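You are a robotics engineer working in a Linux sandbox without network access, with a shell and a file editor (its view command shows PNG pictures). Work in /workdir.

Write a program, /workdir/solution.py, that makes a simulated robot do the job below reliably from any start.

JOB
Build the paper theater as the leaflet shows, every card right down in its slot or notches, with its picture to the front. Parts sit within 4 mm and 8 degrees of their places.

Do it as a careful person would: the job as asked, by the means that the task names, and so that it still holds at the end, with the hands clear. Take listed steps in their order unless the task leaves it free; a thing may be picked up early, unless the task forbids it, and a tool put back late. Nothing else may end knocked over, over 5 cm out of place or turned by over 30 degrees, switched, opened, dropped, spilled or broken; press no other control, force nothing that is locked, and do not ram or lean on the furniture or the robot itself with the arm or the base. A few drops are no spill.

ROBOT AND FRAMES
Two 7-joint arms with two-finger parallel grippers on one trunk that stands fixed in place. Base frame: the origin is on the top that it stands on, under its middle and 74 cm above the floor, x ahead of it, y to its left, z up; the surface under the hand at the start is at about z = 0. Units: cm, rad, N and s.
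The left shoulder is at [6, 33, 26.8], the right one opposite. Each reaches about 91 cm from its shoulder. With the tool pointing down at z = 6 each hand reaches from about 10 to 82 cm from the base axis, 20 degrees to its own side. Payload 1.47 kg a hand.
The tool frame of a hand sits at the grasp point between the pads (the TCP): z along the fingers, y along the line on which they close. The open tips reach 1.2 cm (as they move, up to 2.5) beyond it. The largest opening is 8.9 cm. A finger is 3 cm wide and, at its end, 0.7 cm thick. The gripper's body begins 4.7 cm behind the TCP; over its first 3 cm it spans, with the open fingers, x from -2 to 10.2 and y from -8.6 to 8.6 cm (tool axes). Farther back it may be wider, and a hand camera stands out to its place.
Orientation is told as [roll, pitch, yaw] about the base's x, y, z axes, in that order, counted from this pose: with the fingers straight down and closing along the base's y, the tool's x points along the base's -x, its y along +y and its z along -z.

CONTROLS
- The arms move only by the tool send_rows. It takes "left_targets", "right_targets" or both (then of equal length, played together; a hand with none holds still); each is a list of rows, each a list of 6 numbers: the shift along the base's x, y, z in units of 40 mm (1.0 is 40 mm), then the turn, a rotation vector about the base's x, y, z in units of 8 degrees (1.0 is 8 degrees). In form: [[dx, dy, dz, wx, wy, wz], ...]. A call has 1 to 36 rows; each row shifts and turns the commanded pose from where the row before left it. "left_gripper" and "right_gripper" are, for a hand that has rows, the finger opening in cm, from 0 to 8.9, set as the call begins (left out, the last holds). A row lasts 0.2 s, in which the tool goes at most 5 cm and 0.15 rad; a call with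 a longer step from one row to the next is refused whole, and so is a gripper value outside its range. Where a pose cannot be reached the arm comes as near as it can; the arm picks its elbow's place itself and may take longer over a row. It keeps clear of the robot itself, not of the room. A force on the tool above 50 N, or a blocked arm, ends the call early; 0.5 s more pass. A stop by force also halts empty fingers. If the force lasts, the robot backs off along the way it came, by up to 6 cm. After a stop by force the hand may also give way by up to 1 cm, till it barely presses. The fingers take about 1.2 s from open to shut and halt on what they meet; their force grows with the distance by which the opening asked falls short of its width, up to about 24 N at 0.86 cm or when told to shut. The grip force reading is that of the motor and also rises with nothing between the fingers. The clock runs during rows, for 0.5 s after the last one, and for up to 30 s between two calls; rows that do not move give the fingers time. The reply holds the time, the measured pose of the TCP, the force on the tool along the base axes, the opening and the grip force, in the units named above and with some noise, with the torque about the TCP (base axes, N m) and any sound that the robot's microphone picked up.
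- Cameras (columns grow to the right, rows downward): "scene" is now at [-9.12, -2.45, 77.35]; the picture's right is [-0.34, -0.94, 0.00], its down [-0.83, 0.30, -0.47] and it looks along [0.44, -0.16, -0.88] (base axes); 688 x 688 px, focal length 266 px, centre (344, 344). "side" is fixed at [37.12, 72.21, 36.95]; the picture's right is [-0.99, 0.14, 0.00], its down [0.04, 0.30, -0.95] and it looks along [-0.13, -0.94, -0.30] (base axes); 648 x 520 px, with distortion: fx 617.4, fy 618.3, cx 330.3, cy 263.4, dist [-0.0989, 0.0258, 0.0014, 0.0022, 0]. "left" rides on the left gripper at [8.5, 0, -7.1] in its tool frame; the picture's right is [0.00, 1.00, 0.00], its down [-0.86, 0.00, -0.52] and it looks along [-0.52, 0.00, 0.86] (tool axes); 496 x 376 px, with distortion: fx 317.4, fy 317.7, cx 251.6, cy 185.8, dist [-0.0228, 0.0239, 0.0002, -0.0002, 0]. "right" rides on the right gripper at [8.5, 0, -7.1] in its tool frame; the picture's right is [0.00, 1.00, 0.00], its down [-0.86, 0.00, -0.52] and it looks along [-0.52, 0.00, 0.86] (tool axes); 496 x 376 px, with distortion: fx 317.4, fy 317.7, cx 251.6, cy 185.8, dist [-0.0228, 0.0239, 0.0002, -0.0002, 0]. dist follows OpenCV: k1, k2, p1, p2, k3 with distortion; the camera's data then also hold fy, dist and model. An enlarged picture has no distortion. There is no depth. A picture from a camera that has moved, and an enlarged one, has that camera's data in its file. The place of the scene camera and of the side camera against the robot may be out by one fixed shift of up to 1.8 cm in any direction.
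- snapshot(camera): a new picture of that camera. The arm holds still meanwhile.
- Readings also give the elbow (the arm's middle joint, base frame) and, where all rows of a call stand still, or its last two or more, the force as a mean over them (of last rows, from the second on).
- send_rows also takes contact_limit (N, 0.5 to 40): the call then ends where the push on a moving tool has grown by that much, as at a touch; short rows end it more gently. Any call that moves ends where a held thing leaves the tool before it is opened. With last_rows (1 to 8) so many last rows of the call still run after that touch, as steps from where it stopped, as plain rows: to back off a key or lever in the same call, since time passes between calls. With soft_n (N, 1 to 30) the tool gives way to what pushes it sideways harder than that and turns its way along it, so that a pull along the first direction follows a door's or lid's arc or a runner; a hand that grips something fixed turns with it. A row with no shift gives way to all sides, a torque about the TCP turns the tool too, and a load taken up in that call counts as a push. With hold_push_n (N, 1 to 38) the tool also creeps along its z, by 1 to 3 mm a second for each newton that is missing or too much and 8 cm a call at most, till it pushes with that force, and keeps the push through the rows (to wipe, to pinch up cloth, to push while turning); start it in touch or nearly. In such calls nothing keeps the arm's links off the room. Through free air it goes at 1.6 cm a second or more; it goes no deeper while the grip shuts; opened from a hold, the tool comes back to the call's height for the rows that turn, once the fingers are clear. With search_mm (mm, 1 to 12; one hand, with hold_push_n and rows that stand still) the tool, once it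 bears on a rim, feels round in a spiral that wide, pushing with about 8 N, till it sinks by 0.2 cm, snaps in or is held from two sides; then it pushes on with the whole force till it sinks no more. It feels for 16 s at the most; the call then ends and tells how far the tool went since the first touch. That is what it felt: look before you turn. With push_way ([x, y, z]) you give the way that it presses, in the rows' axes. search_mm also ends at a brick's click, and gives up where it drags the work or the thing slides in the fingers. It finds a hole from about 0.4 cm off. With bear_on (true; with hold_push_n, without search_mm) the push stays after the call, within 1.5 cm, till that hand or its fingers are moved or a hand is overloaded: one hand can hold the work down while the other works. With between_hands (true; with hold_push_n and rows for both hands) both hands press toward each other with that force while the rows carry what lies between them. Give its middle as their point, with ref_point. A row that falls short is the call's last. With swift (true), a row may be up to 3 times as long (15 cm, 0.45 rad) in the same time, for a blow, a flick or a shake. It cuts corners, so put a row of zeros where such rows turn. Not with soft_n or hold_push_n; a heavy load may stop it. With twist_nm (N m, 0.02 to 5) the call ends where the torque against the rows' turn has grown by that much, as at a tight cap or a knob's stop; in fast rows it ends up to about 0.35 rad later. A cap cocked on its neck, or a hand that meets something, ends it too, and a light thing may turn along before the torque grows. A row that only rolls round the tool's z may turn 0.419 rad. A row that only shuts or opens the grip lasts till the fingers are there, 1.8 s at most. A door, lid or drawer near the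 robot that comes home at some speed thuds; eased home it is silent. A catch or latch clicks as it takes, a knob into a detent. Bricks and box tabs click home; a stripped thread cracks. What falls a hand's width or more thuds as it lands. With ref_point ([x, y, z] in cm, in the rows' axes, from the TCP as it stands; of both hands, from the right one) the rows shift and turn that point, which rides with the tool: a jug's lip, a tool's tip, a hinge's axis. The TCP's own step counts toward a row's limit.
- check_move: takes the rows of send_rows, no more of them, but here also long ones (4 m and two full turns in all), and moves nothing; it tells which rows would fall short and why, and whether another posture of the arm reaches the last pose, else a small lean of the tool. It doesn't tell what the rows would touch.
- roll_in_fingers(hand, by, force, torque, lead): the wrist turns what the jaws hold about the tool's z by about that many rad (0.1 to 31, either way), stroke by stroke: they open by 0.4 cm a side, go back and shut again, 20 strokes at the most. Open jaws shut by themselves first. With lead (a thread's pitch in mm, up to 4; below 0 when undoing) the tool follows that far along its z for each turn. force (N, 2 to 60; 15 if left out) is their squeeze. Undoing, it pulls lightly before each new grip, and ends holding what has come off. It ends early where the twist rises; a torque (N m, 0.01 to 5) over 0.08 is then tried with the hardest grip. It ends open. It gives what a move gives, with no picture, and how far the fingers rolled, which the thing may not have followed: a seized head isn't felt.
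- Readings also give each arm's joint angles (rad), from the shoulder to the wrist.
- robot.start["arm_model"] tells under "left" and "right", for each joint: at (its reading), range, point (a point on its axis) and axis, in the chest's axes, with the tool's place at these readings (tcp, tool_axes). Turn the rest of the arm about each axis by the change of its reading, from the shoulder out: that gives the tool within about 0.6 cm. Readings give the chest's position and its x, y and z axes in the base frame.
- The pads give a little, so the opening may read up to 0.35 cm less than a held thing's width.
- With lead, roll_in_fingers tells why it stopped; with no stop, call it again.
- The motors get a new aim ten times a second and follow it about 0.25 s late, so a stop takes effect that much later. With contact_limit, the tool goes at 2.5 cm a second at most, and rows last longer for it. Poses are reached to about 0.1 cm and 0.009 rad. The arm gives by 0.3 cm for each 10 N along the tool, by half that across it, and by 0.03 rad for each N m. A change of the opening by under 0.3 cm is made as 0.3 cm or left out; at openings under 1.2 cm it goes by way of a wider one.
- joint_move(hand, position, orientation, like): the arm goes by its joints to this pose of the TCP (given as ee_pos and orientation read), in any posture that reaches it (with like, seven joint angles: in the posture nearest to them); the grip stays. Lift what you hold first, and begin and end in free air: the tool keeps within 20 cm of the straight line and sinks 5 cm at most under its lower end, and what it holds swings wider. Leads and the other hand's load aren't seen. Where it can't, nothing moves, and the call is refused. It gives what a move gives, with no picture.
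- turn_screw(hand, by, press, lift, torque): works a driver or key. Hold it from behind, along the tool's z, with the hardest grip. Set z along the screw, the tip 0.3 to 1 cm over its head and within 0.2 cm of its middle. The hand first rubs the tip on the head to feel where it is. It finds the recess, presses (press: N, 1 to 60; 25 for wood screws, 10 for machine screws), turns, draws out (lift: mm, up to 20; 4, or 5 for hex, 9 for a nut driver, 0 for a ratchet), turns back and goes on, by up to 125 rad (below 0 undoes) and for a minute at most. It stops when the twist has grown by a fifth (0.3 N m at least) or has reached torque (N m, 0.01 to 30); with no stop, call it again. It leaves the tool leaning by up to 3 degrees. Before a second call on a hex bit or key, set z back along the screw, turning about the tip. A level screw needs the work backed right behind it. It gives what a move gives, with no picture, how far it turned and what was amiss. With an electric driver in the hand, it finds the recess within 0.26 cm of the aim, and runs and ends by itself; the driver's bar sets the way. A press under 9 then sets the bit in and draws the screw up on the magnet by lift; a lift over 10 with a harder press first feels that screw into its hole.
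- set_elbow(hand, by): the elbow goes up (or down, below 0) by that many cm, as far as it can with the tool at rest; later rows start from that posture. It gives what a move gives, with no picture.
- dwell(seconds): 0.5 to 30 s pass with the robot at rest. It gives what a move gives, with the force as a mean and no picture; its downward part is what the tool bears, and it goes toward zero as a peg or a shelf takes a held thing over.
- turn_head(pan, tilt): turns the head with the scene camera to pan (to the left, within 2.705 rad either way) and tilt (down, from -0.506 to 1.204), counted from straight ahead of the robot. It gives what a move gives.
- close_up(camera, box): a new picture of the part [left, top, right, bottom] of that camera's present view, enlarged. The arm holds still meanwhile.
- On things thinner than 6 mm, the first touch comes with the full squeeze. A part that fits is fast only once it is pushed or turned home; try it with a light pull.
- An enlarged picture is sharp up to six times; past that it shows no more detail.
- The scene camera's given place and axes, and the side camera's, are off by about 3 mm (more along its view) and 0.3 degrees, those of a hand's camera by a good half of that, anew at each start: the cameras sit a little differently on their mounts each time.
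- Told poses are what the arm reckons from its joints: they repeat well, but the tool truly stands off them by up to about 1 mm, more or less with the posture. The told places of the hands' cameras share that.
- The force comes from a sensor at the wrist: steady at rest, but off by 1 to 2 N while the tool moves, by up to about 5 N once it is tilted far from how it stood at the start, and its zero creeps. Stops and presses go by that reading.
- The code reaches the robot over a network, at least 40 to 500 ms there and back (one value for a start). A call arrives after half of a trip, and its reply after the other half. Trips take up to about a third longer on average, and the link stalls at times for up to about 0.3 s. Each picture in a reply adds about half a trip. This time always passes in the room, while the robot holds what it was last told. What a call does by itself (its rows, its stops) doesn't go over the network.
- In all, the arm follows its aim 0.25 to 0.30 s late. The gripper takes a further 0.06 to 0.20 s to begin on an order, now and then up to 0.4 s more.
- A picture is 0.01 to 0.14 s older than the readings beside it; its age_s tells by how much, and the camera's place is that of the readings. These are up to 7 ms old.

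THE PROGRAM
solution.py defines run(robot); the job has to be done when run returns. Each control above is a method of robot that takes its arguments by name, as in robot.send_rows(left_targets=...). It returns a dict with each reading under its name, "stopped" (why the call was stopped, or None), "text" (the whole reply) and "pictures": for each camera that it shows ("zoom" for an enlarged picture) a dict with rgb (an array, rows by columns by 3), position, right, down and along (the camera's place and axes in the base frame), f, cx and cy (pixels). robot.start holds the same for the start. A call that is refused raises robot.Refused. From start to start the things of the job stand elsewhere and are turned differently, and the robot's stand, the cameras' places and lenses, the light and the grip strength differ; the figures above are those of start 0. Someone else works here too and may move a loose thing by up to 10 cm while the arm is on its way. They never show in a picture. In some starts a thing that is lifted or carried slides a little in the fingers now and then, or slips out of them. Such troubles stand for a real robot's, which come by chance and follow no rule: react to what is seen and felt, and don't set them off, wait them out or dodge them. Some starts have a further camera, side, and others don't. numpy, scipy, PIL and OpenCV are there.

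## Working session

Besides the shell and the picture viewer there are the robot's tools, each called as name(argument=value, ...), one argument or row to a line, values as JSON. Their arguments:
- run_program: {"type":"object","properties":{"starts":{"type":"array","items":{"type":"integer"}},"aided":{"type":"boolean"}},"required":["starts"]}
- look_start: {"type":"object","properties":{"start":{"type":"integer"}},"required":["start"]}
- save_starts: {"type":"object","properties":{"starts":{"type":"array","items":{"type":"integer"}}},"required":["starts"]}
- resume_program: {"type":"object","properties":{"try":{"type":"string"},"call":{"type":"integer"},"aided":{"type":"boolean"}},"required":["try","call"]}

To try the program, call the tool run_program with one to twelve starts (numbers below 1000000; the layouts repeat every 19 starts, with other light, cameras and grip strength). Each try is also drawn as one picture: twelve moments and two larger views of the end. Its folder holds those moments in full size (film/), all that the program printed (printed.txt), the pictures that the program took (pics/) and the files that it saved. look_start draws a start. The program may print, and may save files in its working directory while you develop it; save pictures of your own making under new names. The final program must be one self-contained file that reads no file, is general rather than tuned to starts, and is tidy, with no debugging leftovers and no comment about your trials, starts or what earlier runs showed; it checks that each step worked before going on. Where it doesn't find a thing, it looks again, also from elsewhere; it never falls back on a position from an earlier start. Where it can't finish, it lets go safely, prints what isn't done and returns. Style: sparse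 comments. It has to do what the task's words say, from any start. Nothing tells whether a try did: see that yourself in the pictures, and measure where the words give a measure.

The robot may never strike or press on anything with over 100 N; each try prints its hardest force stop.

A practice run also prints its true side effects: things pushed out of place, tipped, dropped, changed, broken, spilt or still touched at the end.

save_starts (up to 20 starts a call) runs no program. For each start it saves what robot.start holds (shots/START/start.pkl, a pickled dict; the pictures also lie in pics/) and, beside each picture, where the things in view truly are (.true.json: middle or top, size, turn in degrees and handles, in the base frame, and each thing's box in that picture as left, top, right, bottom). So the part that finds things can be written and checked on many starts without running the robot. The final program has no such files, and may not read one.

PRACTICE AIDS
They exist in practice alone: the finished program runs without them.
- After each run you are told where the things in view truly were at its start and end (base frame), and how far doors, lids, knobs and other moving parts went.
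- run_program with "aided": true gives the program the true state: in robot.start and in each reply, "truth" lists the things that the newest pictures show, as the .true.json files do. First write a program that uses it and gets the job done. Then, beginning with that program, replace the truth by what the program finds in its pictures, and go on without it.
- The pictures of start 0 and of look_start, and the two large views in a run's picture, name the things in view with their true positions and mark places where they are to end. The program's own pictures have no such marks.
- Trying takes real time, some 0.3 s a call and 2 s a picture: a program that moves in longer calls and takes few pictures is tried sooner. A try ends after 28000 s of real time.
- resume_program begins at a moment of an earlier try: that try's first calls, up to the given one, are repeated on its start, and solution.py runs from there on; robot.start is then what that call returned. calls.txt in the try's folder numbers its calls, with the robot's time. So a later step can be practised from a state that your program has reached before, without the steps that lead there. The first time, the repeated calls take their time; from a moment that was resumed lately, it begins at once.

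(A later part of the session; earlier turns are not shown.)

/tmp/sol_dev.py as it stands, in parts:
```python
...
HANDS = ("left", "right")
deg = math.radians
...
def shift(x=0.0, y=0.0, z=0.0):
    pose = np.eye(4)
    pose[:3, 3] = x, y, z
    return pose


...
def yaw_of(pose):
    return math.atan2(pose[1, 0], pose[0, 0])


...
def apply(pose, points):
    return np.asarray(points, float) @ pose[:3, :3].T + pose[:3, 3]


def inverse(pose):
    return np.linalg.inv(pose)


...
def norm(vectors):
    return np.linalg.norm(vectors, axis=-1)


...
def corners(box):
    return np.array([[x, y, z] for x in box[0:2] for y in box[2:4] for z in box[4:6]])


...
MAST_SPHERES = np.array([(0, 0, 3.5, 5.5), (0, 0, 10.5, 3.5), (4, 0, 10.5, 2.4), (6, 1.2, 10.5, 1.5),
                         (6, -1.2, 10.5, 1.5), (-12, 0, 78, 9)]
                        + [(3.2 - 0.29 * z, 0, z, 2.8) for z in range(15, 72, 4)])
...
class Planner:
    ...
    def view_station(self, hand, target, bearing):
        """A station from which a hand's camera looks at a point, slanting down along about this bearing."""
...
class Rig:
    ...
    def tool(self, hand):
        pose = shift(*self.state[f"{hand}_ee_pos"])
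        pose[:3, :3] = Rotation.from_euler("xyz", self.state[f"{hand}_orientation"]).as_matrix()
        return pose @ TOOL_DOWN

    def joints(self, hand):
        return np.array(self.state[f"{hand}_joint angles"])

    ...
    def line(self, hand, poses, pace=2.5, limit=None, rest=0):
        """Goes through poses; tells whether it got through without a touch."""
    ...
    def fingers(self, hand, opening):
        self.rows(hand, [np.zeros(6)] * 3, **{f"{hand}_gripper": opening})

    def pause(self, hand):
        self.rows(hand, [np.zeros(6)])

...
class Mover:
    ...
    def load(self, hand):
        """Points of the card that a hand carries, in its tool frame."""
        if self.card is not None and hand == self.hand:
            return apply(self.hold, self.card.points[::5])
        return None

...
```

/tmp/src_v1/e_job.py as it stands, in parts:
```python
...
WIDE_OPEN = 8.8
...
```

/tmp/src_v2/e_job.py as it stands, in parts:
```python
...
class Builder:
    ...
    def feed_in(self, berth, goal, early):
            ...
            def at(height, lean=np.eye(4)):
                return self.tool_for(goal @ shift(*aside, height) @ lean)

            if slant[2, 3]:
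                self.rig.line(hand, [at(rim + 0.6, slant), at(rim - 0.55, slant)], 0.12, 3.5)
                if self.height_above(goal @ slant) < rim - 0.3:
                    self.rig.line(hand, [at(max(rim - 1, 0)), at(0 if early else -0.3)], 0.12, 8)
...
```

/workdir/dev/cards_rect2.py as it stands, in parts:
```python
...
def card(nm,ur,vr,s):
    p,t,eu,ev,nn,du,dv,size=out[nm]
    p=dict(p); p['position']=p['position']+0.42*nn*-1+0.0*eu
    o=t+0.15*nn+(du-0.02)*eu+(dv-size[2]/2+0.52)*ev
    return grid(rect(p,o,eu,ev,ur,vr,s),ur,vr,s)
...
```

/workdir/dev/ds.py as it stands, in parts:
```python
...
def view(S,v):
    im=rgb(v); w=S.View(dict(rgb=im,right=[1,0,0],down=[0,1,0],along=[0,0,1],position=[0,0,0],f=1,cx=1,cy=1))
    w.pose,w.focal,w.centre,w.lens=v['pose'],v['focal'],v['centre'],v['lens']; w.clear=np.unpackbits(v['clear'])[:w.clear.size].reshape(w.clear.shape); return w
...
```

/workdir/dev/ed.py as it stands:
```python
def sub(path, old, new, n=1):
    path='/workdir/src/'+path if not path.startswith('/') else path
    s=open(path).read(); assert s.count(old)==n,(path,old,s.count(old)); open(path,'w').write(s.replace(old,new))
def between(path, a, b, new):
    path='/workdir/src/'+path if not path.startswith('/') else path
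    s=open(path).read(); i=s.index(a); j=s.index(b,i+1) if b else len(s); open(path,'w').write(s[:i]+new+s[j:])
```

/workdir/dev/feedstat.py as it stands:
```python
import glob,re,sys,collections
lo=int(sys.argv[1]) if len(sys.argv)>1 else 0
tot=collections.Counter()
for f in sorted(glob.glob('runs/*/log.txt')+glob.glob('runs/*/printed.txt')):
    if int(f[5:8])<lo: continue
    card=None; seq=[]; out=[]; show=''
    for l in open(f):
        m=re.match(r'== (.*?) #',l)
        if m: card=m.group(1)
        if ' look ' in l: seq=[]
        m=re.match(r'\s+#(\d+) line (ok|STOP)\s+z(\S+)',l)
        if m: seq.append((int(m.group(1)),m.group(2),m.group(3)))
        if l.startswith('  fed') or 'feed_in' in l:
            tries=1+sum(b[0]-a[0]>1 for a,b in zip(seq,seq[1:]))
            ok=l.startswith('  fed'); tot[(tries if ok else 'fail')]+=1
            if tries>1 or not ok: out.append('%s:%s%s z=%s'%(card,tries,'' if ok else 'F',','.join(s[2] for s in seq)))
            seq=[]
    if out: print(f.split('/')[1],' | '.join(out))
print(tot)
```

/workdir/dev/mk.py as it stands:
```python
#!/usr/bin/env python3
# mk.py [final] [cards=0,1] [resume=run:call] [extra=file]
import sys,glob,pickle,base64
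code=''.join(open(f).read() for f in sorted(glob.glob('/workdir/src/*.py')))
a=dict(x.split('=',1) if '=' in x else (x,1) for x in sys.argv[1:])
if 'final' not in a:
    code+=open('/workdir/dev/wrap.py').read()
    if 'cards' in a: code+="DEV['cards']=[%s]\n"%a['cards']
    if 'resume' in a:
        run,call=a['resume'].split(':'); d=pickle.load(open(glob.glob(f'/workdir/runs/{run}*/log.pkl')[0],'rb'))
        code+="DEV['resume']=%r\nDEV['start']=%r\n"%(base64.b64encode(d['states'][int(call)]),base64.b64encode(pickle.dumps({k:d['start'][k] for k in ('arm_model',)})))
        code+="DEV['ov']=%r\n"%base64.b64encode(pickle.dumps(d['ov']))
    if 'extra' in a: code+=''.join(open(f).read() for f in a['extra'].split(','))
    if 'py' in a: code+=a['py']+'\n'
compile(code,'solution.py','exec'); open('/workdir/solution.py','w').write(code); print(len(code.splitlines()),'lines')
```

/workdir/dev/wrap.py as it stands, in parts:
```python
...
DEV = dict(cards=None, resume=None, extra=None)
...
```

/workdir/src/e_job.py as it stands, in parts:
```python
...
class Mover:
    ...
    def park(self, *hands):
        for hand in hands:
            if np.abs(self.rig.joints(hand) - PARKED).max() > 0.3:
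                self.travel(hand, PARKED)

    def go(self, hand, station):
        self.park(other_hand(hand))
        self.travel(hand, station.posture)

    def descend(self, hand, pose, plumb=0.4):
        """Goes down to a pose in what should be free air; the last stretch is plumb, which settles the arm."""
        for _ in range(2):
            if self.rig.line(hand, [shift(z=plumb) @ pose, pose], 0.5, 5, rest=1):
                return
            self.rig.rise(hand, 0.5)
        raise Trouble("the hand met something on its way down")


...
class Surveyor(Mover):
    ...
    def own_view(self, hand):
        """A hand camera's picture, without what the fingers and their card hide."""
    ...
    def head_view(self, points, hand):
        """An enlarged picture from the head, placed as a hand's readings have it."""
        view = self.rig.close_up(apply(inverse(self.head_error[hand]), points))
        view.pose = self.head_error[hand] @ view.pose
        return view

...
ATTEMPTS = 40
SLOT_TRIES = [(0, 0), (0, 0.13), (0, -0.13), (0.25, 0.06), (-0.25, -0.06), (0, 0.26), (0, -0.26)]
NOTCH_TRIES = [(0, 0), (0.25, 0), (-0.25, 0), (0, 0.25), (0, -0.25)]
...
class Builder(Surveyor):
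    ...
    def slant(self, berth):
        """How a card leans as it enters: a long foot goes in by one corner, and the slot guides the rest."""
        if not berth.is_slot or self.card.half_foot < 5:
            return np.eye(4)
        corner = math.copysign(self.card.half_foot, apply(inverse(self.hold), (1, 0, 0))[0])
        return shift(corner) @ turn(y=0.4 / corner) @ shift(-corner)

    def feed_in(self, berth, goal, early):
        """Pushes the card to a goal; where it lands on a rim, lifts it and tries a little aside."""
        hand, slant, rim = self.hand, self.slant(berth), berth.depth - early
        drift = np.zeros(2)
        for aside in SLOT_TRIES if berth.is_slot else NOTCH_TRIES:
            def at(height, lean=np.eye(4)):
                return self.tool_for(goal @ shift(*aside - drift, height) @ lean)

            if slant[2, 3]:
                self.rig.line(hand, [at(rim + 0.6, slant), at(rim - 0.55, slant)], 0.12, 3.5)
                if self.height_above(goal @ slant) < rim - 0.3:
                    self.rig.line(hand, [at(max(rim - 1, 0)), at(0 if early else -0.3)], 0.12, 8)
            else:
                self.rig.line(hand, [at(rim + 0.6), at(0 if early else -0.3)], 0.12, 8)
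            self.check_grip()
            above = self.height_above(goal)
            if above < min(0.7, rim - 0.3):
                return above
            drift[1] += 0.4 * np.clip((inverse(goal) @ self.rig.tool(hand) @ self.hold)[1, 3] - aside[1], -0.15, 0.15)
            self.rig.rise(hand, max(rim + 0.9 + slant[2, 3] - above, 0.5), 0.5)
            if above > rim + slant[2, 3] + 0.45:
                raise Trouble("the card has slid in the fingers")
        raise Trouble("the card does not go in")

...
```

```bash
cd /workdir && grep -v -E 'look|line ' runs/032_start5/log.txt | cut -c1-330
```

```text
== hedgehog #0 t0 right cost 0.5 lean 0 u 0.5
  #14 show q0.97 d [-0.029  0.   ] -0.13° raw [-0.07  0.01]
   STOP #23 send_rows stopped in row 2 (right hand): it sank and bears again, or is held from two sides; the commanded pose is now the measured one
  X hedgehog d +0.00 -0.16 at [-0.02  0.17 -0.04] [-9. -0. -3.] F [-0.1  0.3  0.7] (37.46 -0.90 150.19°) t8
      ['the right tool went since the first touch: [-0.17, -0.41, -1.51]', 'stopped in row 2 (right hand): it sank and bears again, or is held from two sides; the commanded pose is now the measured one'] stopped in row 2 (right hand): it sank and bears again, or is held from two sides; the commanded pose is now the measured one
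   STOP #28 send_rows stopped in row 2 (right hand): it sank and bears again, or is held from two sides; the commanded pose is now the measured one
  X hedgehog d +0.00 +0.28 at [ 0.    0.13 -0.05] [-3. -0. -3.] F [0.1 0.4 0.5] (37.41 -1.06 150.08°) t4
      ['the right tool went since the first touch: [-0.04, 0.08, -1.51]', 'stopped in row 2 (right hand): it sank and bears again, or is held from two sides; the commanded pose is now the measured one'] stopped in row 2 (right hand): it sank and bears again, or is held from two sides; the commanded pose is now the measured one
   STOP #33 send_rows stopped in row 2 (right hand): it sank and bears again, or is held from two sides; the commanded pose is now the measured one
  X hedgehog d +0.00 -0.28 at [ 0.15  0.07 -0.08] [-10.  -0.   4.] F [-0.1 -0.   0.5] (37.34 -1.17 150.07°) t8
      ['the right tool went since the first touch: [-0.42, -0.37, -1.53]', 'stopped in row 2 (right hand): it sank and bears again, or is held from two sides; the commanded pose is now the measured one'] stopped in row 2 (right hand): it sank and bears again, or is held from two sides; the commanded pose is now the measured one
   STOP #38 send_rows stopped in row 2 (right hand): it sank and bears again, or is held from two sides; the commanded pose is now the measured one
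  X hedgehog d +0.35 +0.00 at [ 0.17  0.03 -0.09] [-2. -0. -1.] F [0.1 0.4 0.6] (37.26 -1.24 150.17°) t4
      ['the right tool went since the first touch: [0.0, -0.08, -1.24]', 'stopped in row 2 (right hand): it sank and bears again, or is held from two sides; the commanded pose is now the measured one'] stopped in row 2 (right hand): it sank and bears again, or is held from two sides; the commanded pose is now the measured one
   STOP #43 send_rows stopped in row 2 (right hand): it sank and bears again, or is held from two sides; the commanded pose is now the measured one
  X hedgehog d -0.35 +0.20 at [ 0.27  0.3  -0.08] [-2. -9. -1.] F [0.2 0.3 0.6] (37.23 -1.25 150.17°) t8
      ['the right tool went since the first touch: [-0.66, 0.1, -1.5]', 'stopped in row 2 (right hand): it sank and bears again, or is held from two sides; the commanded pose is now the measured one'] stopped in row 2 (right hand): it sank and bears again, or is held from two sides; the commanded pose is now the measured one
   STOP #48 send_rows stopped in row 2 (right hand): it sank and bears again, or is held from two sides; the commanded pose is now the measured one
  X hedgehog d +0.00 +0.40 at [ 0.09  0.24 -0.1 ] [-5. -9.  0.] F [ 0.1 -0.   0.5] (36.99 -1.48 150.26°) t8
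      ['the right tool went since the first touch: [-0.01, 0.04, -1.5]', 'stopped in row 2 (right hand): it sank and bears again, or is held from two sides; the commanded pose is now the measured one'] stopped in row 2 (right hand): it sank and bears again, or is held from two sides; the commanded pose is now the measured one
  fed -0.10
== toadstool #57 t502 left cost 0.9 lean 0 u -0.0
  #71 show q1.00 d [-0.305 -1.944] -0.22° raw [-0.3  -1.94]
   STOP #80 send_rows stopped in row 2 (left hand): the held thing left the tool; the commanded pose is now the measured one
  X toadstool d +0.00 -0.16 at [ 0.48 -0.05  0.54] [-3.  1. -5.] F [-0.1  0.5  0.1] (36.95 -1.76 150.38°) t10
      ['the left tool went since the first touch: [-0.56, 0.28, -0.99]', 'stopped in row 2 (left hand): the held thing left the tool; the commanded pose is now the measured one'] stopped in row 2 (left hand): the held thing left the tool; the commanded pose is now the measured one
  X toadstool d +0.35 +0.00 at [0.12 0.68 0.13] [  2.  12. -22.] F [-3.1 -0.7  7.4] (36.96 -1.79 150.36°) t17
      ['the left tool went since the first touch: [-0.16, -0.6, -0.02]'] None
   ! #105 feed_in: Trouble the card has slipped out of the fingers
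>> recover toadstool #105 t635
  #117 verdict n3 r0.84 l0.30 c(32.6 1.5 4.2) n[-0.49 -0.87  0.  ] up[ 0.02 -0.01  1.  ] mid [32.6  1.5  3.9] T[32.6, 1.6, 3.8] y150 t1
  #124 verdict n5 r0.79 l0.29 c(32.6 1.5 4.2) n[-0.49 -0.87  0.  ] up[ 0.02 -0.01  1.  ] mid [32.6  1.5  3.9] T[32.6, 1.6, 3.8] y150 t1
  berth theater base (5.60 -1.20 0.00°) True
  press with left yaw 180 cost 0.0
  pressed -0.04
== fence #131 t693 right cost 2.7 lean -28 u -4.5
  #147 show q0.86 d [-0.005 -0.082] -0.08° raw [-0.01 -0.08]
   STOP #156 send_rows stopped in row 2 (right hand): it sank and bears again, or is held from two sides; the commanded pose is now the measured one
  X fence d +0.00 -0.16 at [ 0.08 -0.1  -0.08] [0. 0. 0.] F [0.7 0.8 0.6] (36.96 -2.27 150.31°) t4
      ['the right tool went since the first touch: [-0.1, -0.01, -1.45]', 'stopped in row 2 (right hand): it sank and bears again, or is held from two sides; the commanded pose is now the measured one'] stopped in row 2 (right hand): it sank and bears again, or is held from two sides; the commanded pose is now the measured one
   STOP #161 send_rows stopped in row 2 (right hand): it sank and bears again, or is held from two sides; the commanded pose is now the measured one
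  X fence d +0.00 +0.28 at [ 0.35 -0.02  0.56] [ -6. -79.   4.] F [0.7 0.3 1. ] (37.03 -2.25 150.26°) t6
      ['the right tool went since the first touch: [0.1, 0.21, -1.22]', 'stopped in row 2 (right hand): it sank and bears again, or is held from two sides; the commanded pose is now the measured one'] stopped in row 2 (right hand): it sank and bears again, or is held from two sides; the commanded pose is now the measured one
   STOP #166 send_rows stopped in row 2 (right hand): it sank and bears again, or is held from two sides; the commanded pose is now the measured one
  X fence d +0.00 -0.28 at [-0.    0.17 -0.11] [-6. -3. -5.] F [1.  0.1 0.7] (36.87 -2.18 150.42°) t8
      ['the right tool went since the first touch: [-0.26, -0.54, -1.52]', 'stopped in row 2 (right hand): it sank and bears again, or is held from two sides; the commanded pose is now the measured one'] stopped in row 2 (right hand): it sank and bears again, or is held from two sides; the commanded pose is now the measured one
   STOP #171 send_rows stopped in row 2 (right hand): it sank and bears again, or is held from two sides; the commanded pose is now the measured one
  X fence d +0.35 +0.00 at [ 0.17 -0.06  0.42] [  3. -38.  -1.] F [1.3 0.5 0.9] (36.80 -2.37 150.03°) t3
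      ['the right tool went since the first touch: [0.15, -0.08, -0.64]', 'stopped in row 2 (right hand): it sank and bears again, or is held from two sides; the commanded pose is now the measured one'] stopped in row 2 (right hand): it sank and bears again, or is held from two sides; the commanded pose is now the measured one
   STOP #176 send_rows stopped in row 2 (right hand): it sank and bears again, or is held from two sides; the commanded pose is now the measured one
  X fence d -0.35 +0.20 at [-0.07 -0.   -0.17] [ 0. 19. -1.] F [1.3 0.  0.7] (36.77 -2.36 149.98°) t6
      ['the right tool went since the first touch: [-0.26, 0.35, -1.59]', 'stopped in row 2 (right hand): it sank and bears again, or is held from two sides; the commanded pose is now the measured one'] stopped in row 2 (right hand): it sank and bears again, or is held from two sides; the commanded pose is now the measured one
   STOP #181 send_rows stopped in row 2 (right hand): it sank and bears again, or is held from two sides; the commanded pose is now the measured one
  X fence d +0.00 +0.40 at [0.21 0.04 0.5 ] [ -3. -61.   0.] F [ 0.7 -0.4  1. ] (36.74 -2.35 149.96°) t6
      ['the right tool went since the first touch: [0.21, 0.16, -1.21]', 'stopped in row 2 (right hand): it sank and bears again, or is held from two sides; the commanded pose is now the measured one'] stopped in row 2 (right hand): it sank and bears again, or is held from two sides; the commanded pose is now the measured one
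  fed -0.07
TRUTH bad=5: night 0.04 -0.08 0.00 y0 t0 | hill 0.00 -0.02 0.05 y0 t0 | pine 0.00 -0.05 -0.05 y0 t1 | cottage -0.02 -0.05 0.05 y0 t0 | hedgehog -0.07 0.00 -0.00 y0 t0 | toadstool -0.01 -0.07 -0.04 y0 t1 | fence -0.09 -0.03 0.05 y0 t0 | BAD stage 12.22 -21.70 -0.20 y122 t3 | BAD left 5.34 28.15 -12.00 y17 t0 | BAD right 16.70 -19
END t845 calls 192 pics 44 cpu 10
```

```bash
cd /workdir && python3 - <<'E'
import pickle,glob,numpy as np
from scipy.spatial.transform import Rotation as R
out=[]
for f in glob.glob('runs/0[23]*/log.pkl'):
    L=pickle.load(open(f,'rb'))['log']
    for i in range(3,len(L)):
        n,name,k,r=L[i]
        if name=='send_rows' and k.get('contact_limit')==5 and not r.get('stopped') and L[i-1][1]=='snapshot' and L[i-2][1]=='send_rows' and L[i-2][2].get('contact_limit')==5 and 'refused' not in L[i-2][3]:
            h='left' if 'left_targets' in k else 'right'
            c=np.sum(k[h+'_targets'],0)*np.repeat([4,np.radians(8)],3)
            p=L[i-2][3]
            m=np.r_[np.subtract(r[h+'_ee_pos'],p[h+'_ee_pos']),(R.from_euler('xyz',r[h+'_orientation'])*R.from_euler('xyz',p[h+'_orientation']).inv()).as_rotvec()]
            out.append(np.r_[c,m])
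o=np.array(out); print(len(o))
for j in (0,1,3,4,5):
    c,m=o[:,j],o[:,6+j]; print(j,'cmd sd %.3f  slope %.2f  resid sd %.4f'%(c.std(),(c@m)/(c@c+1e-12),(m-c).std()))
E
```

```text
160
0 cmd sd 0.041  slope 0.94  resid sd 0.0335
1 cmd sd 0.068  slope 1.01  resid sd 0.0368
3 cmd sd 0.004  slope 1.04  resid sd 0.0010
4 cmd sd 0.007  slope 0.98  resid sd 0.0007
5 cmd sd 0.001  slope 0.58  resid sd 0.0018
```

```bash
cd /workdir && python3 - <<'E'
import sys; sys.path.insert(0,'dev')
from ed import *
f='src/e_job.py'
sub(f,'''        """Goes down to a pose in what should be free air; the last stretch is plumb, which settles the arm."""
        for _ in range(2):
            if self.rig.line(hand, [shift(z=plumb) @ pose, pose], 0.5, 5, rest=1):
                return
''','''        """Goes down to a pose in free air; after a plumb stretch the arm's error is steady and can be allowed for."""
        for _ in range(2):
            if self.rig.line(hand, [shift(z=plumb) @ pose, pose], 0.5, 5, rest=1):
                self.rig.aim[hand] = self.rig.tool(hand)
                return
''')
sub(f,'''SLOT_TRIES = [(0, 0), (0, 0.13), (0, -0.13), (0.25, 0.06), (-0.25, -0.06), (0, 0.26), (0, -0.26)]''',
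'''SLOT_TRIES = [(0, 0), (0, 0.11), (0, -0.11), (0.22, 0.05), (-0.22, -0.05), (0, 0.22), (0, -0.22),
              (-0.22, 0.1), (0.22, -0.1)]''')
sub(f,'''        drift = np.zeros(2)
''','')
sub(f,'''shift(*aside - drift, height) @ lean)

''','''shift(*aside, height) @ lean)

            if any(aside):
                self.descend(hand, at(rim + 0.8, slant), 0.3)
''')
sub(f,'''            drift[1] += 0.4 * np.clip((inverse(goal) @ self.rig.tool(hand) @ self.hold)[1, 3] - aside[1], -0.15, 0.15)
''','')
sub(f,'''max(rim + 0.9 + slant[2, 3] - above, 0.5), 0.5)''','''max(rim + 1.1 + slant[2, 3] - above, 0.5), 0.5)''')
E
cat > dev/x_insp.py <<'E'

def collect(b, card):
    if card.name not in ('fence', 'cloud hanger'): return
    b.park(*HANDS); base = b.base; aim = apply(base.pose, (0, 0, 5))
    def keep(view, tag, hand):
        spheres = np.vstack([MAST_SPHERES] + [arm.spheres(b.rig.joints(h)[None])[0, (arm.links < 6) | (h != hand)] for h, arm in b.planner.arms.items()])
        FITS.append(('insp', PX.npic, card.name, tag, view.pose, base.pose, [x.pose for x in b.boards], spheres, np.packbits(view.clear)))
    hand = min(HANDS, key=lambda hand: norm(b.planner.arms[hand].points[0] - aim))
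    keep(b.head_view(apply(base.pose, corners((-11, 11, -8, 8, 0, 17))), hand), 'head', None)
    b.rig.fingers(hand, WIDE_OPEN)
    for bearing in (90, 50, 130, 270):
        st = b.planner.view_station(hand, aim, yaw_of(base.pose) + deg(bearing))
        if st.posture is not None:
            with contextlib.suppress(OutOfReach):
                b.go(hand, st); b.rig.pause(hand); keep(b.own_view(hand), bearing, hand)
DEV['extra'] = collect
E
python3 dev/mk.py extra=dev/x_insp.py
```

```text
2493 linesTraceback (most recent call last):
  File "<stdin>", line 4, in <module>
  File "/workdir/dev/ed.py", line 3, in sub
    s=open(path).read(); assert s.count(old)==n,(path,old,s.count(old)); open(path,'w').write(s.replace(old,new))
      ~~~~^^^^^^
FileNotFoundError: [Errno 2] No such file or directory: '/workdir/src/src/e_job.py'
```

run_program(
  starts=[8,1,2,7,9,10],
  aided=true,
)

```text
start 8: the program ran to its end; ended at 1556 s after 705 calls; force stops 0; side effects: none; picture: runs/033_start8/film.png
truly, at the start (base frame, cm): theater base middle [23.9, -5.4, 1.1], turned 24.0 degrees; night sky card middle [45.3, -32.2, 7.5], turned -66.0 degrees; hill card middle [26.8, 20.4, 4.3], turned -106.0 degrees; pine tree card middle [40.5, -40.0, 5.2], turned -66.0 degrees; cottage card middle [18.8, 18.5, 4.4], turned -106.0 degrees; hedgehog card middle [36.7, -31.3, 3.2], turned -66.0 degrees; toadstool card middle [21.3, 27.2, 3.6], turned -106.0 degrees; fence card middle [31.9, -38.2, 2.4], turned -66.0 degrees; stage arch middle [30.5, 19.3, 7.5], turned -106.0 degrees; notched rail middle [16.4, 23.3, 2.2], turned -106.0 degrees; notched rail middle [35.2, -36.7, 2.2], turned -66.0 degrees; moon hanger middle [41.7, -33.8, 4.0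], turned -66.0 degrees; cloud hanger middle [23.4, 21.4, 3.3], turned -106.0 degrees; leaflet middle [62.5, 5.8, 13.3], turned -96.0 degrees; mini mister middle [38.3, 38.5, 4.1], turned -90.0 degrees; black dauber middle [45.3, 38.5, 3.9], turned -105.0 degrees
truly, at the end (base frame, cm): theater base middle [23.9, -5.5, 1.1], turned 24.0 degrees; night sky card middle [21.5, 0.0, 7.7], turned 24.0 degrees; hill card middle [22.5, -2.1, 4.5], turned 24.0 degrees; pine tree card middle [19.2, -6.3, 5.3], turned 24.0 degrees; cottage card middle [26.5, -3.0, 4.6], turned 24.0 degrees; hedgehog card middle [23.1, -7.1, 3.4], turned 24.0 degrees; toadstool card middle [29.5, -4.3, 3.8], turned 24.0 degrees; fence card middle [25.3, -8.8, 2.6], turned 24.0 degrees; stage arch middle [26.4, -10.9, 7.7], turned 24.0 degrees; notched rail middle [16.6, -8.7, 14.2], turned 114.0 degrees; notched rail middle [31.3, -2.2, 14.2], turned -66.0 degrees; moon hanger middle [23.0, -3.2, 12.8], turned 24.0 degrees; cloud hanger middle [25.0, -7.6, 13.5], turned 24.0 degrees
TRUTH bad=0: night 0.01 0.00 0.00 y0 t0 | hill 0.08 0.08 0.0 END t1556 calls 705 pics 145 cpu 127

start 1: the program ran to its end; ended at 953 s after 461 calls; force stops 0; side effects: none; picture: runs/033_start1/film.png
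truly, at the start (base frame, cm): theater base middle [29.4, 1.8, 1.1], turned -14.0 degrees; night sky card middle [35.3, -22.2, 7.5], turned -91.0 degrees; hill card middle [30.9, 27.5, 4.3], turned -77.0 degrees; pine tree card middle [27.8, -27.3, 5.2], turned -91.0 degrees; cottage card middle [24.8, 22.0, 4.4], turned -77.0 degrees; hedgehog card middle [27.9, -17.8, 3.2], turned -91.0 degrees; toadstool card middle [22.8, 30.7, 3.6], turned -77.0 degrees; fence card middle [20.6, -22.0, 2.4], turned -91.0 degrees; stage arch middle [34.7, 28.3, 7.5], turned -77.0 degrees; notched rail middle [20.4, 25.0, 2.2], turned -77.0 degrees; notched rail middle [24.2, -22.0, 2.2], turned -91.0 degrees; moon hanger middle [31.4, -22.1, 4.0], turned -91.0 degrees; cloud hanger middle [27.4, 26.7, 3.3], turned -77.0 degrees; mini mister middle [38.3, 48.5, 4.1], turned -90.0 degrees; black dauber middle [45.3, 48.5, 3.9], turned -105.0 degrees; pink dauber middle [45.3, 55.5, 3.9], turned -65.0 degrees
truly, at the end (base frame, cm): theater base middle [29.2, 1.8, 1.1], turned -14.0 degrees; night sky card middle [30.6, 7.6, 7.7], turned -14.0 degrees; hill card middle [30.1, 5.3, 4.5], turned -14.0 degrees; pine tree card middle [25.0, 4.1, 5.3], turned -15.0 degrees; cottage card middle [32.8, 2.1, 4.6], turned -14.0 degrees; hedgehog card middle [27.7, 0.9, 3.4], turned -14.0 degrees; toadstool card middle [34.4, -0.8, 3.8], turned -14.0 degrees; fence card middle [28.3, -1.7, 2.6], turned -14.0 degrees; stage arch middle [27.7, -4.0, 7.7], turned -14.0 degrees; notched rail middle [21.4, 3.8, 14.2], turned -104.0 degrees; notched rail middle [36.9, -0.2, 14.2], turned -104.0 degrees; moon hanger middle [29.8, 4.1, 12.8], turned -14.0 degrees; cloud hanger middle [28.6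, -0.5, 13.5], turned -15.0 degrees; heart page middle [13.8, -70.3, 1.5], turned -88.0 degrees; flower page middle [22.8, -70.3, 1.5], turned -92.0 degrees; page rest middle [13.8, -70.3, 0.6], turned -90.0 degrees
TRUTH bad=0: night -0.07 -0.03 0.00 y0 t0 | hill 0.01 0.01 0 END t952 calls 461 pics 111 cpu 33

start 2: the program ran to its end; ended at 1006 s after 413 calls; force stops 0; side effects: none; picture: runs/033_start2/film.png
truly, at the start (base frame, cm): theater base middle [26.0, -2.0, 1.1], turned -4.0 degrees; night sky card middle [43.3, -31.2, 7.5], turned -102.0 degrees; hill card middle [38.7, 25.5, 4.3], turned -91.0 degrees; pine tree card middle [35.0, -34.8, 5.2], turned -102.0 degrees; cottage card middle [31.4, 21.7, 4.4], turned -91.0 degrees; hedgehog card middle [36.9, -25.5, 3.2], turned -102.0 degrees; toadstool card middle [31.6, 30.7, 3.6], turned -91.0 degrees; fence card middle [29.0, -28.3, 2.4], turned -102.0 degrees; stage arch middle [42.5, 25.4, 7.5], turned -91.0 degrees; notched rail middle [27.9, 25.7, 2.2], turned -91.0 degrees; notched rail middle [32.5, -29.0, 2.2], turned -102.0 degrees; moon hanger middle [39.6, -30.5, 4.0], turned -102.0 degrees; cloud hanger middle [35.1, 25.6, 3.3], turned -91.0 degrees; leaflet middle [62.0, -8.5, 13.3], turned -92.0 degrees; mini mister middle [38.3, 43.5, 4.1], turned -90.0 degrees; black dauber middle [45.3, 43.5, 3.9], turned -105.0 degrees
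truly, at the end (base frame, cm): theater base middle [25.8, -2.0, 1.1], turned -4.0 degrees; night sky card middle [26.3, 4.0, 7.7], turned -4.0 degrees; hill card middle [26.1, 1.5, 4.5], turned -4.0 degrees; pine tree card middle [21.3, -0.5, 5.4], turned -4.0 degrees; cottage card middle [29.3, -1.1, 4.6], turned -4.0 degrees; hedgehog card middle [24.4, -3.2, 3.4], turned -4.0 degrees; toadstool card middle [31.3, -3.7, 3.8], turned -4.0 degrees; fence card middle [25.5, -5.6, 2.6], turned -4.0 degrees; stage arch middle [25.4, -8.0, 7.7], turned -4.0 degrees; notched rail middle [17.9, -1.5, 14.2], turned -94.0 degrees; notched rail middle [33.9, -2.6, 14.2], turned -94.0 degrees; moon hanger middle [26.0, 0.3, 12.8], turned -4.0 degrees; cloud hanger middle [25.7, -4.4, 13.5], turned -4.0 degrees; heart page middle [13.8, -75.3, 1.5], turned -88.0 degrees
TRUTH bad=0: night 0.05 0.02 0.00 y0 t0 | hill 0.04 -0.09 0. END t1005 calls 413 pics 96 cpu 20

start 7: the program ran to its end; ended at 831 s after 420 calls; force stops 0; side effects: none; picture: runs/033_start7/film.png
truly, at the start (base frame, cm): theater base middle [37.5, 4.9, 1.1], turned 109.0 degrees; night sky card middle [31.7, -21.2, 7.5], turned -68.0 degrees; hill card middle [41.7, 30.9, 4.3], turned -90.0 degrees; pine tree card middle [26.7, -28.8, 5.2], turned -68.0 degrees; cottage card middle [34.5, 26.9, 4.4], turned -90.0 degrees; hedgehog card middle [23.2, -20.0, 3.2], turned -68.0 degrees; toadstool card middle [34.5, 35.9, 3.6], turned -90.0 degrees; fence card middle [18.1, -26.7, 2.4], turned -68.0 degrees; stage arch middle [45.6, 30.9, 7.5], turned -90.0 degrees; notched rail middle [30.9, 30.9, 2.2], turned -90.0 degrees; notched rail middle [21.5, -25.3, 2.2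], turned -68.0 degrees; moon hanger middle [28.1, -22.6, 4.0], turned -68.0 degrees; cloud hanger middle [38.1, 30.9, 3.3], turned -90.0 degrees; mini mister middle [38.3, 48.5, 4.1], turned -90.0 degrees; black dauber middle [45.3, 48.5, 3.9], turned -105.0 degrees; leaflet middle [60.1, -5.6, 13.3], turned -92.0 degrees
truly, at the end (base frame, cm): theater base middle [37.5, 5.0, 1.1], turned 108.0 degrees; night sky card middle [31.8, 3.1, 7.7], turned 108.0 degrees; hill card middle [34.1, 4.0, 4.5], turned 108.0 degrees; pine tree card middle [37.8, 0.3, 5.3], turned 109.0 degrees; cottage card middle [35.3, 7.9, 4.6], turned 108.0 degrees; hedgehog card middle [39.1, 4.2, 3.4], turned 108.0 degrees; toadstool card middle [36.9, 10.7, 3.8], turned 108.0 degrees; fence card middle [40.9, 6.2, 2.6], turned 108.0 degrees; stage arch middle [43.2, 6.9, 7.7], turned 108.0 degrees; notched rail middle [40.0, -2.6, 14.2], turned 18.0 degrees; notched rail middle [35.0, 12.6, 14.2], turned 18.0 degrees; moon hanger middle [35.2, 4.3, 12.8], turned 108.0 degrees; cloud hanger middle [39.8, 5.8, 13.5], turned 108.0 degrees; heart page middle [13.8, -70.3, 1.5], turned -88.0 degrees; dauber cap middle [24.3, 62.5, 1.0], turned 90.0 degrees; dauber cap middle [24.3, 55.5, 1.0], turned 90.0 degrees
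TRUTH bad=0: night -0.03 0.01 0.00 y-0 t0 | hill 0.11 -0.06 END t831 calls 420 pics 98 cpu 32

start 9: the program ran to its end; ended at 1018 s after 502 calls; force stops 0; side effects: none; picture: runs/033_start9/film.png
truly, at the start (base frame, cm): theater base middle [37.6, 1.7, 1.1], turned 149.0 degrees; night sky card middle [37.1, -29.9, 7.5], turned -122.0 degrees; hill card middle [33.3, 31.7, 4.3], turned -94.0 degrees; pine tree card middle [28.1, -30.4, 5.2], turned -122.0 degrees; cottage card middle [25.8, 28.2, 4.4], turned -94.0 degrees; hedgehog card middle [33.1, -22.3, 3.2], turned -122.0 degrees; toadstool card middle [26.4, 37.2, 3.6], turned -94.0 degrees; fence card middle [24.7, -22.2, 2.4], turned -122.0 degrees; stage arch middle [37.1, 31.4, 7.5], turned -94.0 degrees; notched rail middle [22.5, 32.5, 2.2], turned -94.0 degrees; notched rail middle [27.7, -24.1, 2.2], turned -122.0 degrees; moon hanger middle [33.9, -27.9, 4.0], turned -122.0 degrees; cloud hanger middle [29.7, 32.0, 3.3], turned -94.0 degrees; leaflet middle [62.2, 3.8, 13.3], turned -91.0 degrees; mini mister middle [38.3, 48.5, 4.1], turned -90.0 degrees; black dauber middle [45.3, 48.5, 3.9], turned -105.0 degrees
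truly, at the end (base frame, cm): theater base middle [37.0, 1.8, 1.1], turned 149.0 degrees; night sky card middle [34.0, -3.4, 7.7], turned 149.0 degrees; hill card middle [35.2, -1.3, 4.5], turned 149.0 degrees; pine tree card middle [40.4, -1.6, 5.3], turned 149.0 degrees; cottage card middle [33.5, 2.5, 4.6], turned 149.0 degrees; hedgehog card middle [38.8, 2.1, 3.4], turned 149.0 degrees; toadstool card middle [32.9, 5.7, 3.8], turned 149.0 degrees; fence card middle [38.9, 4.9, 2.6], turned 149.0 degrees; stage arch middle [40.1, 6.9, 7.7], turned 149.0 degrees; notched rail middle [43.9, -2.3, 14.2], turned 59.0 degrees; notched rail middle [30.2, 5.9, 14.2], turned 59.0 degrees; moon hanger middle [35.8, -0.2, 12.8], turned 149.0 degrees; cloud hanger middle [38.3, 3.9, 13.5], turned 149.0 degrees; heart page middle [13.8, -70.3, 1.5], turned -88.0 degrees; dauber cap middle [24.3, 62.5, 1.0], turned 90.0 degrees; dauber cap middle [24.3, 55.5, 1.0], turned 90.0 degrees
TRUTH bad=0: night -0.10 0.00 0.00 y-0 t0 | hill -0.05 -0.02 END t1018 calls 502 pics 107 cpu 28

start 10: the program ran to its end; ended at 1022 s after 440 calls; force stops 0; side effects: none; picture: runs/033_start10/film.png
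truly, at the start (base frame, cm): theater base middle [38.5, -0.2, 1.1], turned -10.0 degrees; night sky card middle [45.6, -25.0, 7.5], turned -91.0 degrees; hill card middle [34.9, 30.7, 4.3], turned -71.0 degrees; pine tree card middle [38.0, -30.1, 5.2], turned -91.0 degrees; cottage card middle [29.4, 24.5, 4.4], turned -71.0 degrees; hedgehog card middle [38.2, -20.5, 3.2], turned -91.0 degrees; toadstool card middle [26.5, 33.1, 3.6], turned -71.0 degrees; fence card middle [31.0, -24.7, 2.4], turned -91.0 degrees; stage arch middle [38.6, 31.9, 7.5], turned -71.0 degrees; notched rail middle [24.7, 27.1, 2.2], turned -71.0 degrees; notched rail middle [34.6, -24.8, 2.2], turned -91.0 degrees; moon hanger middle [41.7, -25.0, 4.0], turned -91.0 degrees; cloud hanger middle [31.5, 29.5, 3.3], turned -71.0 degrees; card holder middle [31.5, 29.5, 0.9], turned -71.0 degrees; mini mister middle [38.3, 48.5, 4.1], turned -90.0 degrees; stamp scrubber middle [31.3, 48.5, 3.1], turned -60.0 degrees
truly, at the end (base frame, cm): theater base middle [38.3, -0.4, 1.1], turned -10.0 degrees; night sky card middle [39.4, 5.5, 7.7], turned -10.0 degrees; hill card middle [38.9, 3.2, 4.5], turned -10.0 degrees; pine tree card middle [33.9, 1.6, 5.3], turned -11.0 degrees; cottage card middle [41.9, 0.2, 4.6], turned -10.0 degrees; hedgehog card middle [36.7, -1.3, 3.4], turned -10.0 degrees; toadstool card middle [43.5, -2.5, 3.8], turned -10.0 degrees; fence card middle [37.6, -3.9, 2.6], turned -10.0 degrees; stage arch middle [37.2, -6.3, 7.7], turned -10.0 degrees; notched rail middle [30.4, 1.1, 14.2], turned -100.0 degrees; notched rail middle [46.2, -1.8, 14.2], turned 80.0 degrees; moon hanger middle [38.7, 2.0, 12.8], turned -10.0 degrees; cloud hanger middle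 [37.8, -2.7, 13.5], turned -10.0 degrees; heart page middle [13.8, -70.3, 1.5], turned -88.0 degrees; flower page middle [22.8, -70.3, 1.5], turned -92.0 degrees; page rest middle [13.8, -70.3, 0.6], turned -90.0 degrees
TRUTH bad=0: night 0.01 0.00 0.00 y0 t0 | hill -0.06 0.05 0. END t1021 calls 440 pics 107 cpu 44
```

```bash
cd /workdir && python3 dev/feedstat.py 33 | cut -c1-420; for d in runs/033*; do echo "#### $d"; grep -E '^(>>)|!|grasp|slide|berth|laid|Not fin|Trace' $d/log.txt | cut -c1-130 | head -24; done
```

```text
033_start1 fence:7F z=2.25,1.96,2.28,2.07,2.25,2.03,2.18,1.90,2.32,2.31,2.31
033_start10 hill:4 z=2.56,2.55,2.63,2.01,0.72
033_start2 cottage:2 z=1.90,1.90 | fence:7F z=2.41,2.34,2.54,2.05,1.71,2.49,2.50,2.49
033_start8 hill:7F z=2.31,2.26,1.91,2.55,2.54,2.07,1.91,2.50,2.52 | hill:7F z=2.28,1.90,2.37,2.58,2.57,2.53,2.40,2.53 | hill:2 z=2.42,2.28,0.69
033_start9 night sky:7F z=2.07,1.58,2.11,1.54,2.24,1.89,1.91,1.58,2.14,1.86,2.20,1.82,2.05,1.80 | hill:7F z=2.14,1.94,2.16,1.54,2.28,2.28,2.28,2.15,2.17,1.73,2.28,2.14 | hill:7F z=2.50,2.55,2.51,2.52,2.44,2.51,2.50 | cottage:2 z=1.94,1.88
Counter({1: 71, 'fail': 7, 2: 3, 4: 1})
#### runs/033_start1
   ! #24 calibrate: Moved the theater base is not where it was
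   ! #43 calibrate: Moved the theater base is not where it was
   ! #51 calibrate: Moved the theater base is not where it was
   ! #295 feed_in: Trouble the card does not go in
#### runs/033_start10
   ! #240 advance: Trouble the card has slipped out of the fingers
>> recover fence #240 t557
  berth holder of the night sky (0.15 -7.20 0.00°) True
#### runs/033_start2
   ! #241 feed_in: Trouble the card does not go in
#### runs/033_start7
#### runs/033_start8
   ! #133 feed_in: Trouble the card does not go in
   ! #157 feed_in: Trouble the card does not go in
   ! #448 advance: Trouble the card has slipped out of the fingers
>> recover moon hanger #448 t927
  no grasp
  slide right c13.9 n31 o6.0 lean 0 edge -5.04 to c(29.2 -19.5 0.2) n[-0. -0.  1.] up[-0.14 -0.99 -0.  ]
>> recover moon hanger #469 t994
  no grasp
  slide left c15.6 n24 o6.0 lean 0 edge -5.04 to c(21.5 -22.7 0.2) n[-0. -0.  1.] up[-0.08 -1.   -0.  ]
>> recover moon hanger #500 t1079
  no grasp
  slide right c15.2 n7 o0.0 lean 0 edge -5.04 to c(23.0 -23.4 0.2) n[ 0. -0.  1.] up[-0.12 -0.99  0.  ]
>> recover moon hanger #522 t1132
  no grasp
  slide right c22.6 n6 o0.0 lean 0 edge -5.04 to c(18.3 -23.3 0.2) n[0. 0. 1.] up[-0.13 -0.99  0.  ]
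>> recover moon hanger #541 t1179
  no grasp
  slide None
   ! #551 advance: Trouble no hand gets at the fallen card
>> recover moon hanger #551 t1193
  no grasp
  slide right c25.4 n15 o2.5 lean 25 edge -5.04 to c(5.5 -19.7 0.2) n[0. 0. 1.] up[-0.38 -0.92  0.  ]
>> recover moon hanger #574 t1261
  no grasp
#### runs/033_start9
   ! #86 feed_in: Trouble the card does not go in
   ! #147 feed_in: Trouble the card does not go in
   ! #174 feed_in: Trouble the card does not go in
```

```bash
cd /workdir && grep -A28 -m1 '^== night' runs/033_start9/log.txt | cut -c1-130 | grep -v 'look (3[0-9].* -[23]'; sed -n '/#86 feed_in/,/== hill/p' runs/033_start9/log.txt | tail -n +4 | cut -c1-130;  echo; sed -n '/^== fence/,/^== stage/p' runs/033_start1/log.txt | cut -c1-130; sed -n 1,22p runs/033_start1/log.txt | cut -c1-130
```

```text
== night sky #46 t64 right cost 0.0 lean 0 u -0.0
  #58 show q0.96 d [-0.044 -0.294] -0.12° raw [-0.11 -0.29]
  #63 look (37.63 1.80 149.06°) q1.00 n213 reach 0 d(-0.02 -0.03 -0.00°)
  #65 look (37.61 1.77 149.07°) q1.00 n226 reach 0 d(0.00 0.04 0.01°)
    #66 line ok   z2.07 err [-0.08 -0.03  0.02] [-3.  4. -3.] F [0.1, -0.4, -0.4] 0.29 3.5
    #67 line STOP z1.58 err [-0.08 -0.02  1.18] [ 2. -0.  0.] F [1.4, -1.3, 1.2] 0.29 8
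    #69 line ok   z2.11 err [-0.07 -0.04  0.07] [ 0. 12.  0.] F [0.7, 0.5, 1.0] 0.29 3.5
    #70 line STOP z1.54 err [-0.14 -0.06  1.14] [2. 5. 0.] F [1.3, -0.8, 1.1] 0.29 8
    #72 line STOP z2.24 err [-0.02 -0.06  0.19] [-2. 12.  0.] F [-0.1, -0.3, 0.4] 0.29 3.5
    #73 line STOP z1.89 err [-0.1  -0.06  1.49] [-3.  2. -2.] F [0.3, 0.0, -0.2] 0.29 8
    #75 line ok   z1.91 err [-0.2  -0.   -0.13] [ 2. 10. -1.] F [0.5, 0.2, -0.2] 0.29 3.5
    #76 line STOP z1.58 err [-0.3  -0.08  1.18] [-4.  7. -2.] F [1.2, -1.2, 1.6] 0.29 8
    #78 line ok   z2.14 err [-0.26 -0.01  0.1 ] [ 3. 19. -1.] F [-0.2, 0.0, 2.2] 0.29 3.5
    #79 line STOP z1.86 err [-0.41 -0.05  1.46] [-2.  4. -5.] F [-0.3, 0.4, 1.1] 0.29 8
    #81 line ok   z2.20 err [-0.07  0.01  0.16] [ 5.  9. -1.] F [-0.2, 0.2, 1.7] 0.29 3.5
    #82 line STOP z1.82 err [0.01 0.09 1.42] [10. -6. -5.] F [0.7, 0.0, 0.9] 0.29 8
    #84 line ok   z2.05 err [-0.08  0.08  0.01] [ 9. 16. -7.] F [0.7, 0.0, 0.2] 0.29 3.5
    #85 line STOP z1.80 err [-0.1   0.06  1.4 ] [ 7. -5. -5.] F [0.4, 0.3, 0.4] 0.29 8
   ! #86 feed_in: Trouble the card does not go in
  #90 show q0.96 d [ 0.047 -0.217] 0.12° raw [ 0.12 -0.22]
  #93 look (37.53 1.76 148.80°) q1.00 n238 reach 0 d(0.06 0.05 -0.27°)
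  #95 look (37.52 1.76 148.83°) q1.00 n228 reach 0 d(0.01 0.00 0.02°)
    #96 line ok   z2.04 err [ 0.03  0.03 -0.01] [ 2. -1.  3.] F [0.4, -0.1, -0.2] 0.29 3.5
    #97 line ok   z0.37 err [ 0.06 -0.   -0.03] [-2. -4.  3.] F [0.4, 0.0, -0.2] 0.29 8
  fed -0.33
  press with right yaw 0 cost 0.0
  #103 look (37.54 1.79 148.83°) q1.00 n239 reach 0 d(0.00 -0.03 0.01°)
  #95 look (37.52 1.76 148.83°) q1.00 n228 reach 0 d(0.01 0.00 0.02°)
    #96 line ok   z2.04 err [ 0.03  0.03 -0.01] [ 2. -1.  3.] F [0.4, -0.1, -0.2] 0.29 3.5
    #97 line ok   z0.37 err [ 0.06 -0.   -0.03] [-2. -4.  3.] F [0.4, 0.0, -0.2] 0.29 8
  fed -0.33
  press with right yaw 0 cost 0.0
  #103 look (37.54 1.79 148.83°) q1.00 n239 reach 0 d(0.00 -0.03 0.01°)
    #105 line STOP z17.13 err [ 0.   -0.07 -0.58] [ 0.  2. -2.] F [0.4, 0.0, 1.2] 0.0 4
  pressed -0.02
== hill #107 t205 right cost 2.1 lean 36 u 9.7

== fence #256 t529 right cost 2.8 lean -28 u -4.5
  #261 look (27.74 -22.03 -90.72°) q1.00 n261 reach 0 d(-0.16 -0.02 0.05°)
  #263 look (27.76 -22.01 -90.69°) q1.00 n120 reach 0 d(-0.02 0.02 0.03°)
  #270 show q0.87 d [ 0.101 -0.164] 0.07° raw [ 0.25 -0.16]
  #275 look (29.28 1.83 -13.92°) q1.00 n83 reach 0 d(-0.20 0.06 0.05°)
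  #277 look (29.26 1.81 -13.92°) q1.00 n62 reach 0 d(-0.01 -0.02 0.00°)
    #278 line STOP z2.25 err [0.01 0.03 0.2 ] [ 4.  4. -0.] F [-0.5, 0.2, -0.6] 0.29 3.5
    #279 line STOP z1.96 err [0.02 0.03 1.56] [ -2. -35.  -1.] F [1.5, -0.6, 0.7] 0.31 8
    #281 line STOP z2.28 err [-0.06 -0.01  0.23] [-3. 11. -1.] F [-0.5, 0.2, -0.4] 0.29 3.5
    #282 line STOP z2.07 err [-0.2  -0.05  1.67] [ -3. -32.  -2.] F [0.5, 0.0, -0.1] 0.31 8
    #284 line STOP z2.25 err [-0.19  0.05  0.21] [ 3. 13. -1.] F [0.3, 0.5, -0.2] 0.29 3.5
    #285 line STOP z2.03 err [-0.16  0.06  1.63] [  3. -28.  -5.] F [2.2, 0.5, -0.2] 0.29 8
    #287 line STOP z2.18 err [-0.37 -0.    0.16] [ 2. 20. -3.] F [-0.3, 0.6, -0.4] 0.31 3.5
    #288 line STOP z1.90 err [-0.36 -0.04  1.5 ] [ -0. -23.  -3.] F [2.2, 0.0, 0.7] 0.31 8
    #290 line STOP z2.32 err [-0.45  0.06  0.3 ] [ 3. 11. -3.] F [-0.6, 0.6, -0.6] 0.29 3.5
    #292 line STOP z2.31 err [-0.46  0.05  0.29] [ 4. 11. -2.] F [-0.4, 0.8, -0.1] 0.29 3.5
    #294 line STOP z2.31 err [-0.44 -0.02  0.29] [ 4. 11. -2.] F [-0.7, 0.2, -0.6] 0.31 3.5
   ! #295 feed_in: Trouble the card does not go in
  #301 show q0.86 d [ 0.029 -0.175] 0.44° raw [ 0.07 -0.18]
  #306 look (29.15 1.83 -14.10°) q1.00 n83 reach 0 d(-0.11 -0.00 -0.18°)
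  #308 look (29.15 1.83 -14.08°) q1.00 n63 reach 0 d(0.00 -0.00 0.02°)
    #309 line ok   z2.08 err [0.   0.01 0.03] [4. 8. 3.] F [0.2, 0.1, 1.2] 0.29 3.5
    #310 line ok   z0.48 err [ 0.02 -0.01  0.08] [2. 0. 1.] F [0.1, -0.3, 1.9] 0.29 8
  fed -0.22
== stage arch #330 t682 left cost 0.0 lean 0 u -0.0
  #6 found holder of the night sky (28.91 -21.92 -90.87°)
  #7 found theater base (30.53 2.34 -13.96°)
  #22 found holder of the stage arch (27.44 27.07 -77.24°)
   ! #24 calibrate: Moved the theater base is not where it was
  #25 found theater base (30.53 2.34 -13.93°)
  camera_fix [-0.243  0.079 -0.203] [ 2.562 -2.61  -1.598] (29.45 1.74 -14.05°) q1.00 n1158
   ! #43 calibrate: Moved the theater base is not where it was
  #48 found theater base (29.39 1.79 -14.10°)
   ! #51 calibrate: Moved the theater base is not where it was
  #52 found theater base (30.54 2.35 -13.96°)
  camera_fix [0.035 0.059 0.027] [ 1.815 -0.699 -0.453] (29.44 1.75 -14.05°) q1.00 n1157
  head left [-0.757 -0.453 -1.555] [-1.088 -0.841 -4.332]
  camera_fix [ 0.035  0.299 -0.537] [1.221 1.037 0.703] (29.38 1.80 -13.94°) q1.00 n1169
  head right [-0.845 -0.421 -1.511] [-1.714 -1.043 -2.152]
  #89 found holder of the night sky (27.69 -22.11 -91.00°)
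  #90 found holder of the stage arch (27.51 26.77 -77.30°)
  edge -5.24
== night sky #91 t142 right cost 0.0 lean 0 u -0.0
  #94 look (27.81 -22.04 -90.80°) q1.00 n78 reach 0 d(-0.07 0.12 0.20°)
  #96 look (27.77 -22.10 -90.72°) q1.00 n77 reach 0 d(0.06 -0.04 0.08°)
  #103 show q0.94 d [-0.019 -0.278] -0.00° raw [-0.05 -0.28]
  #106 look (29.36 1.78 -13.93°) q1.00 n239 reach 0 d(-0.02 -0.03 0.01°)
```

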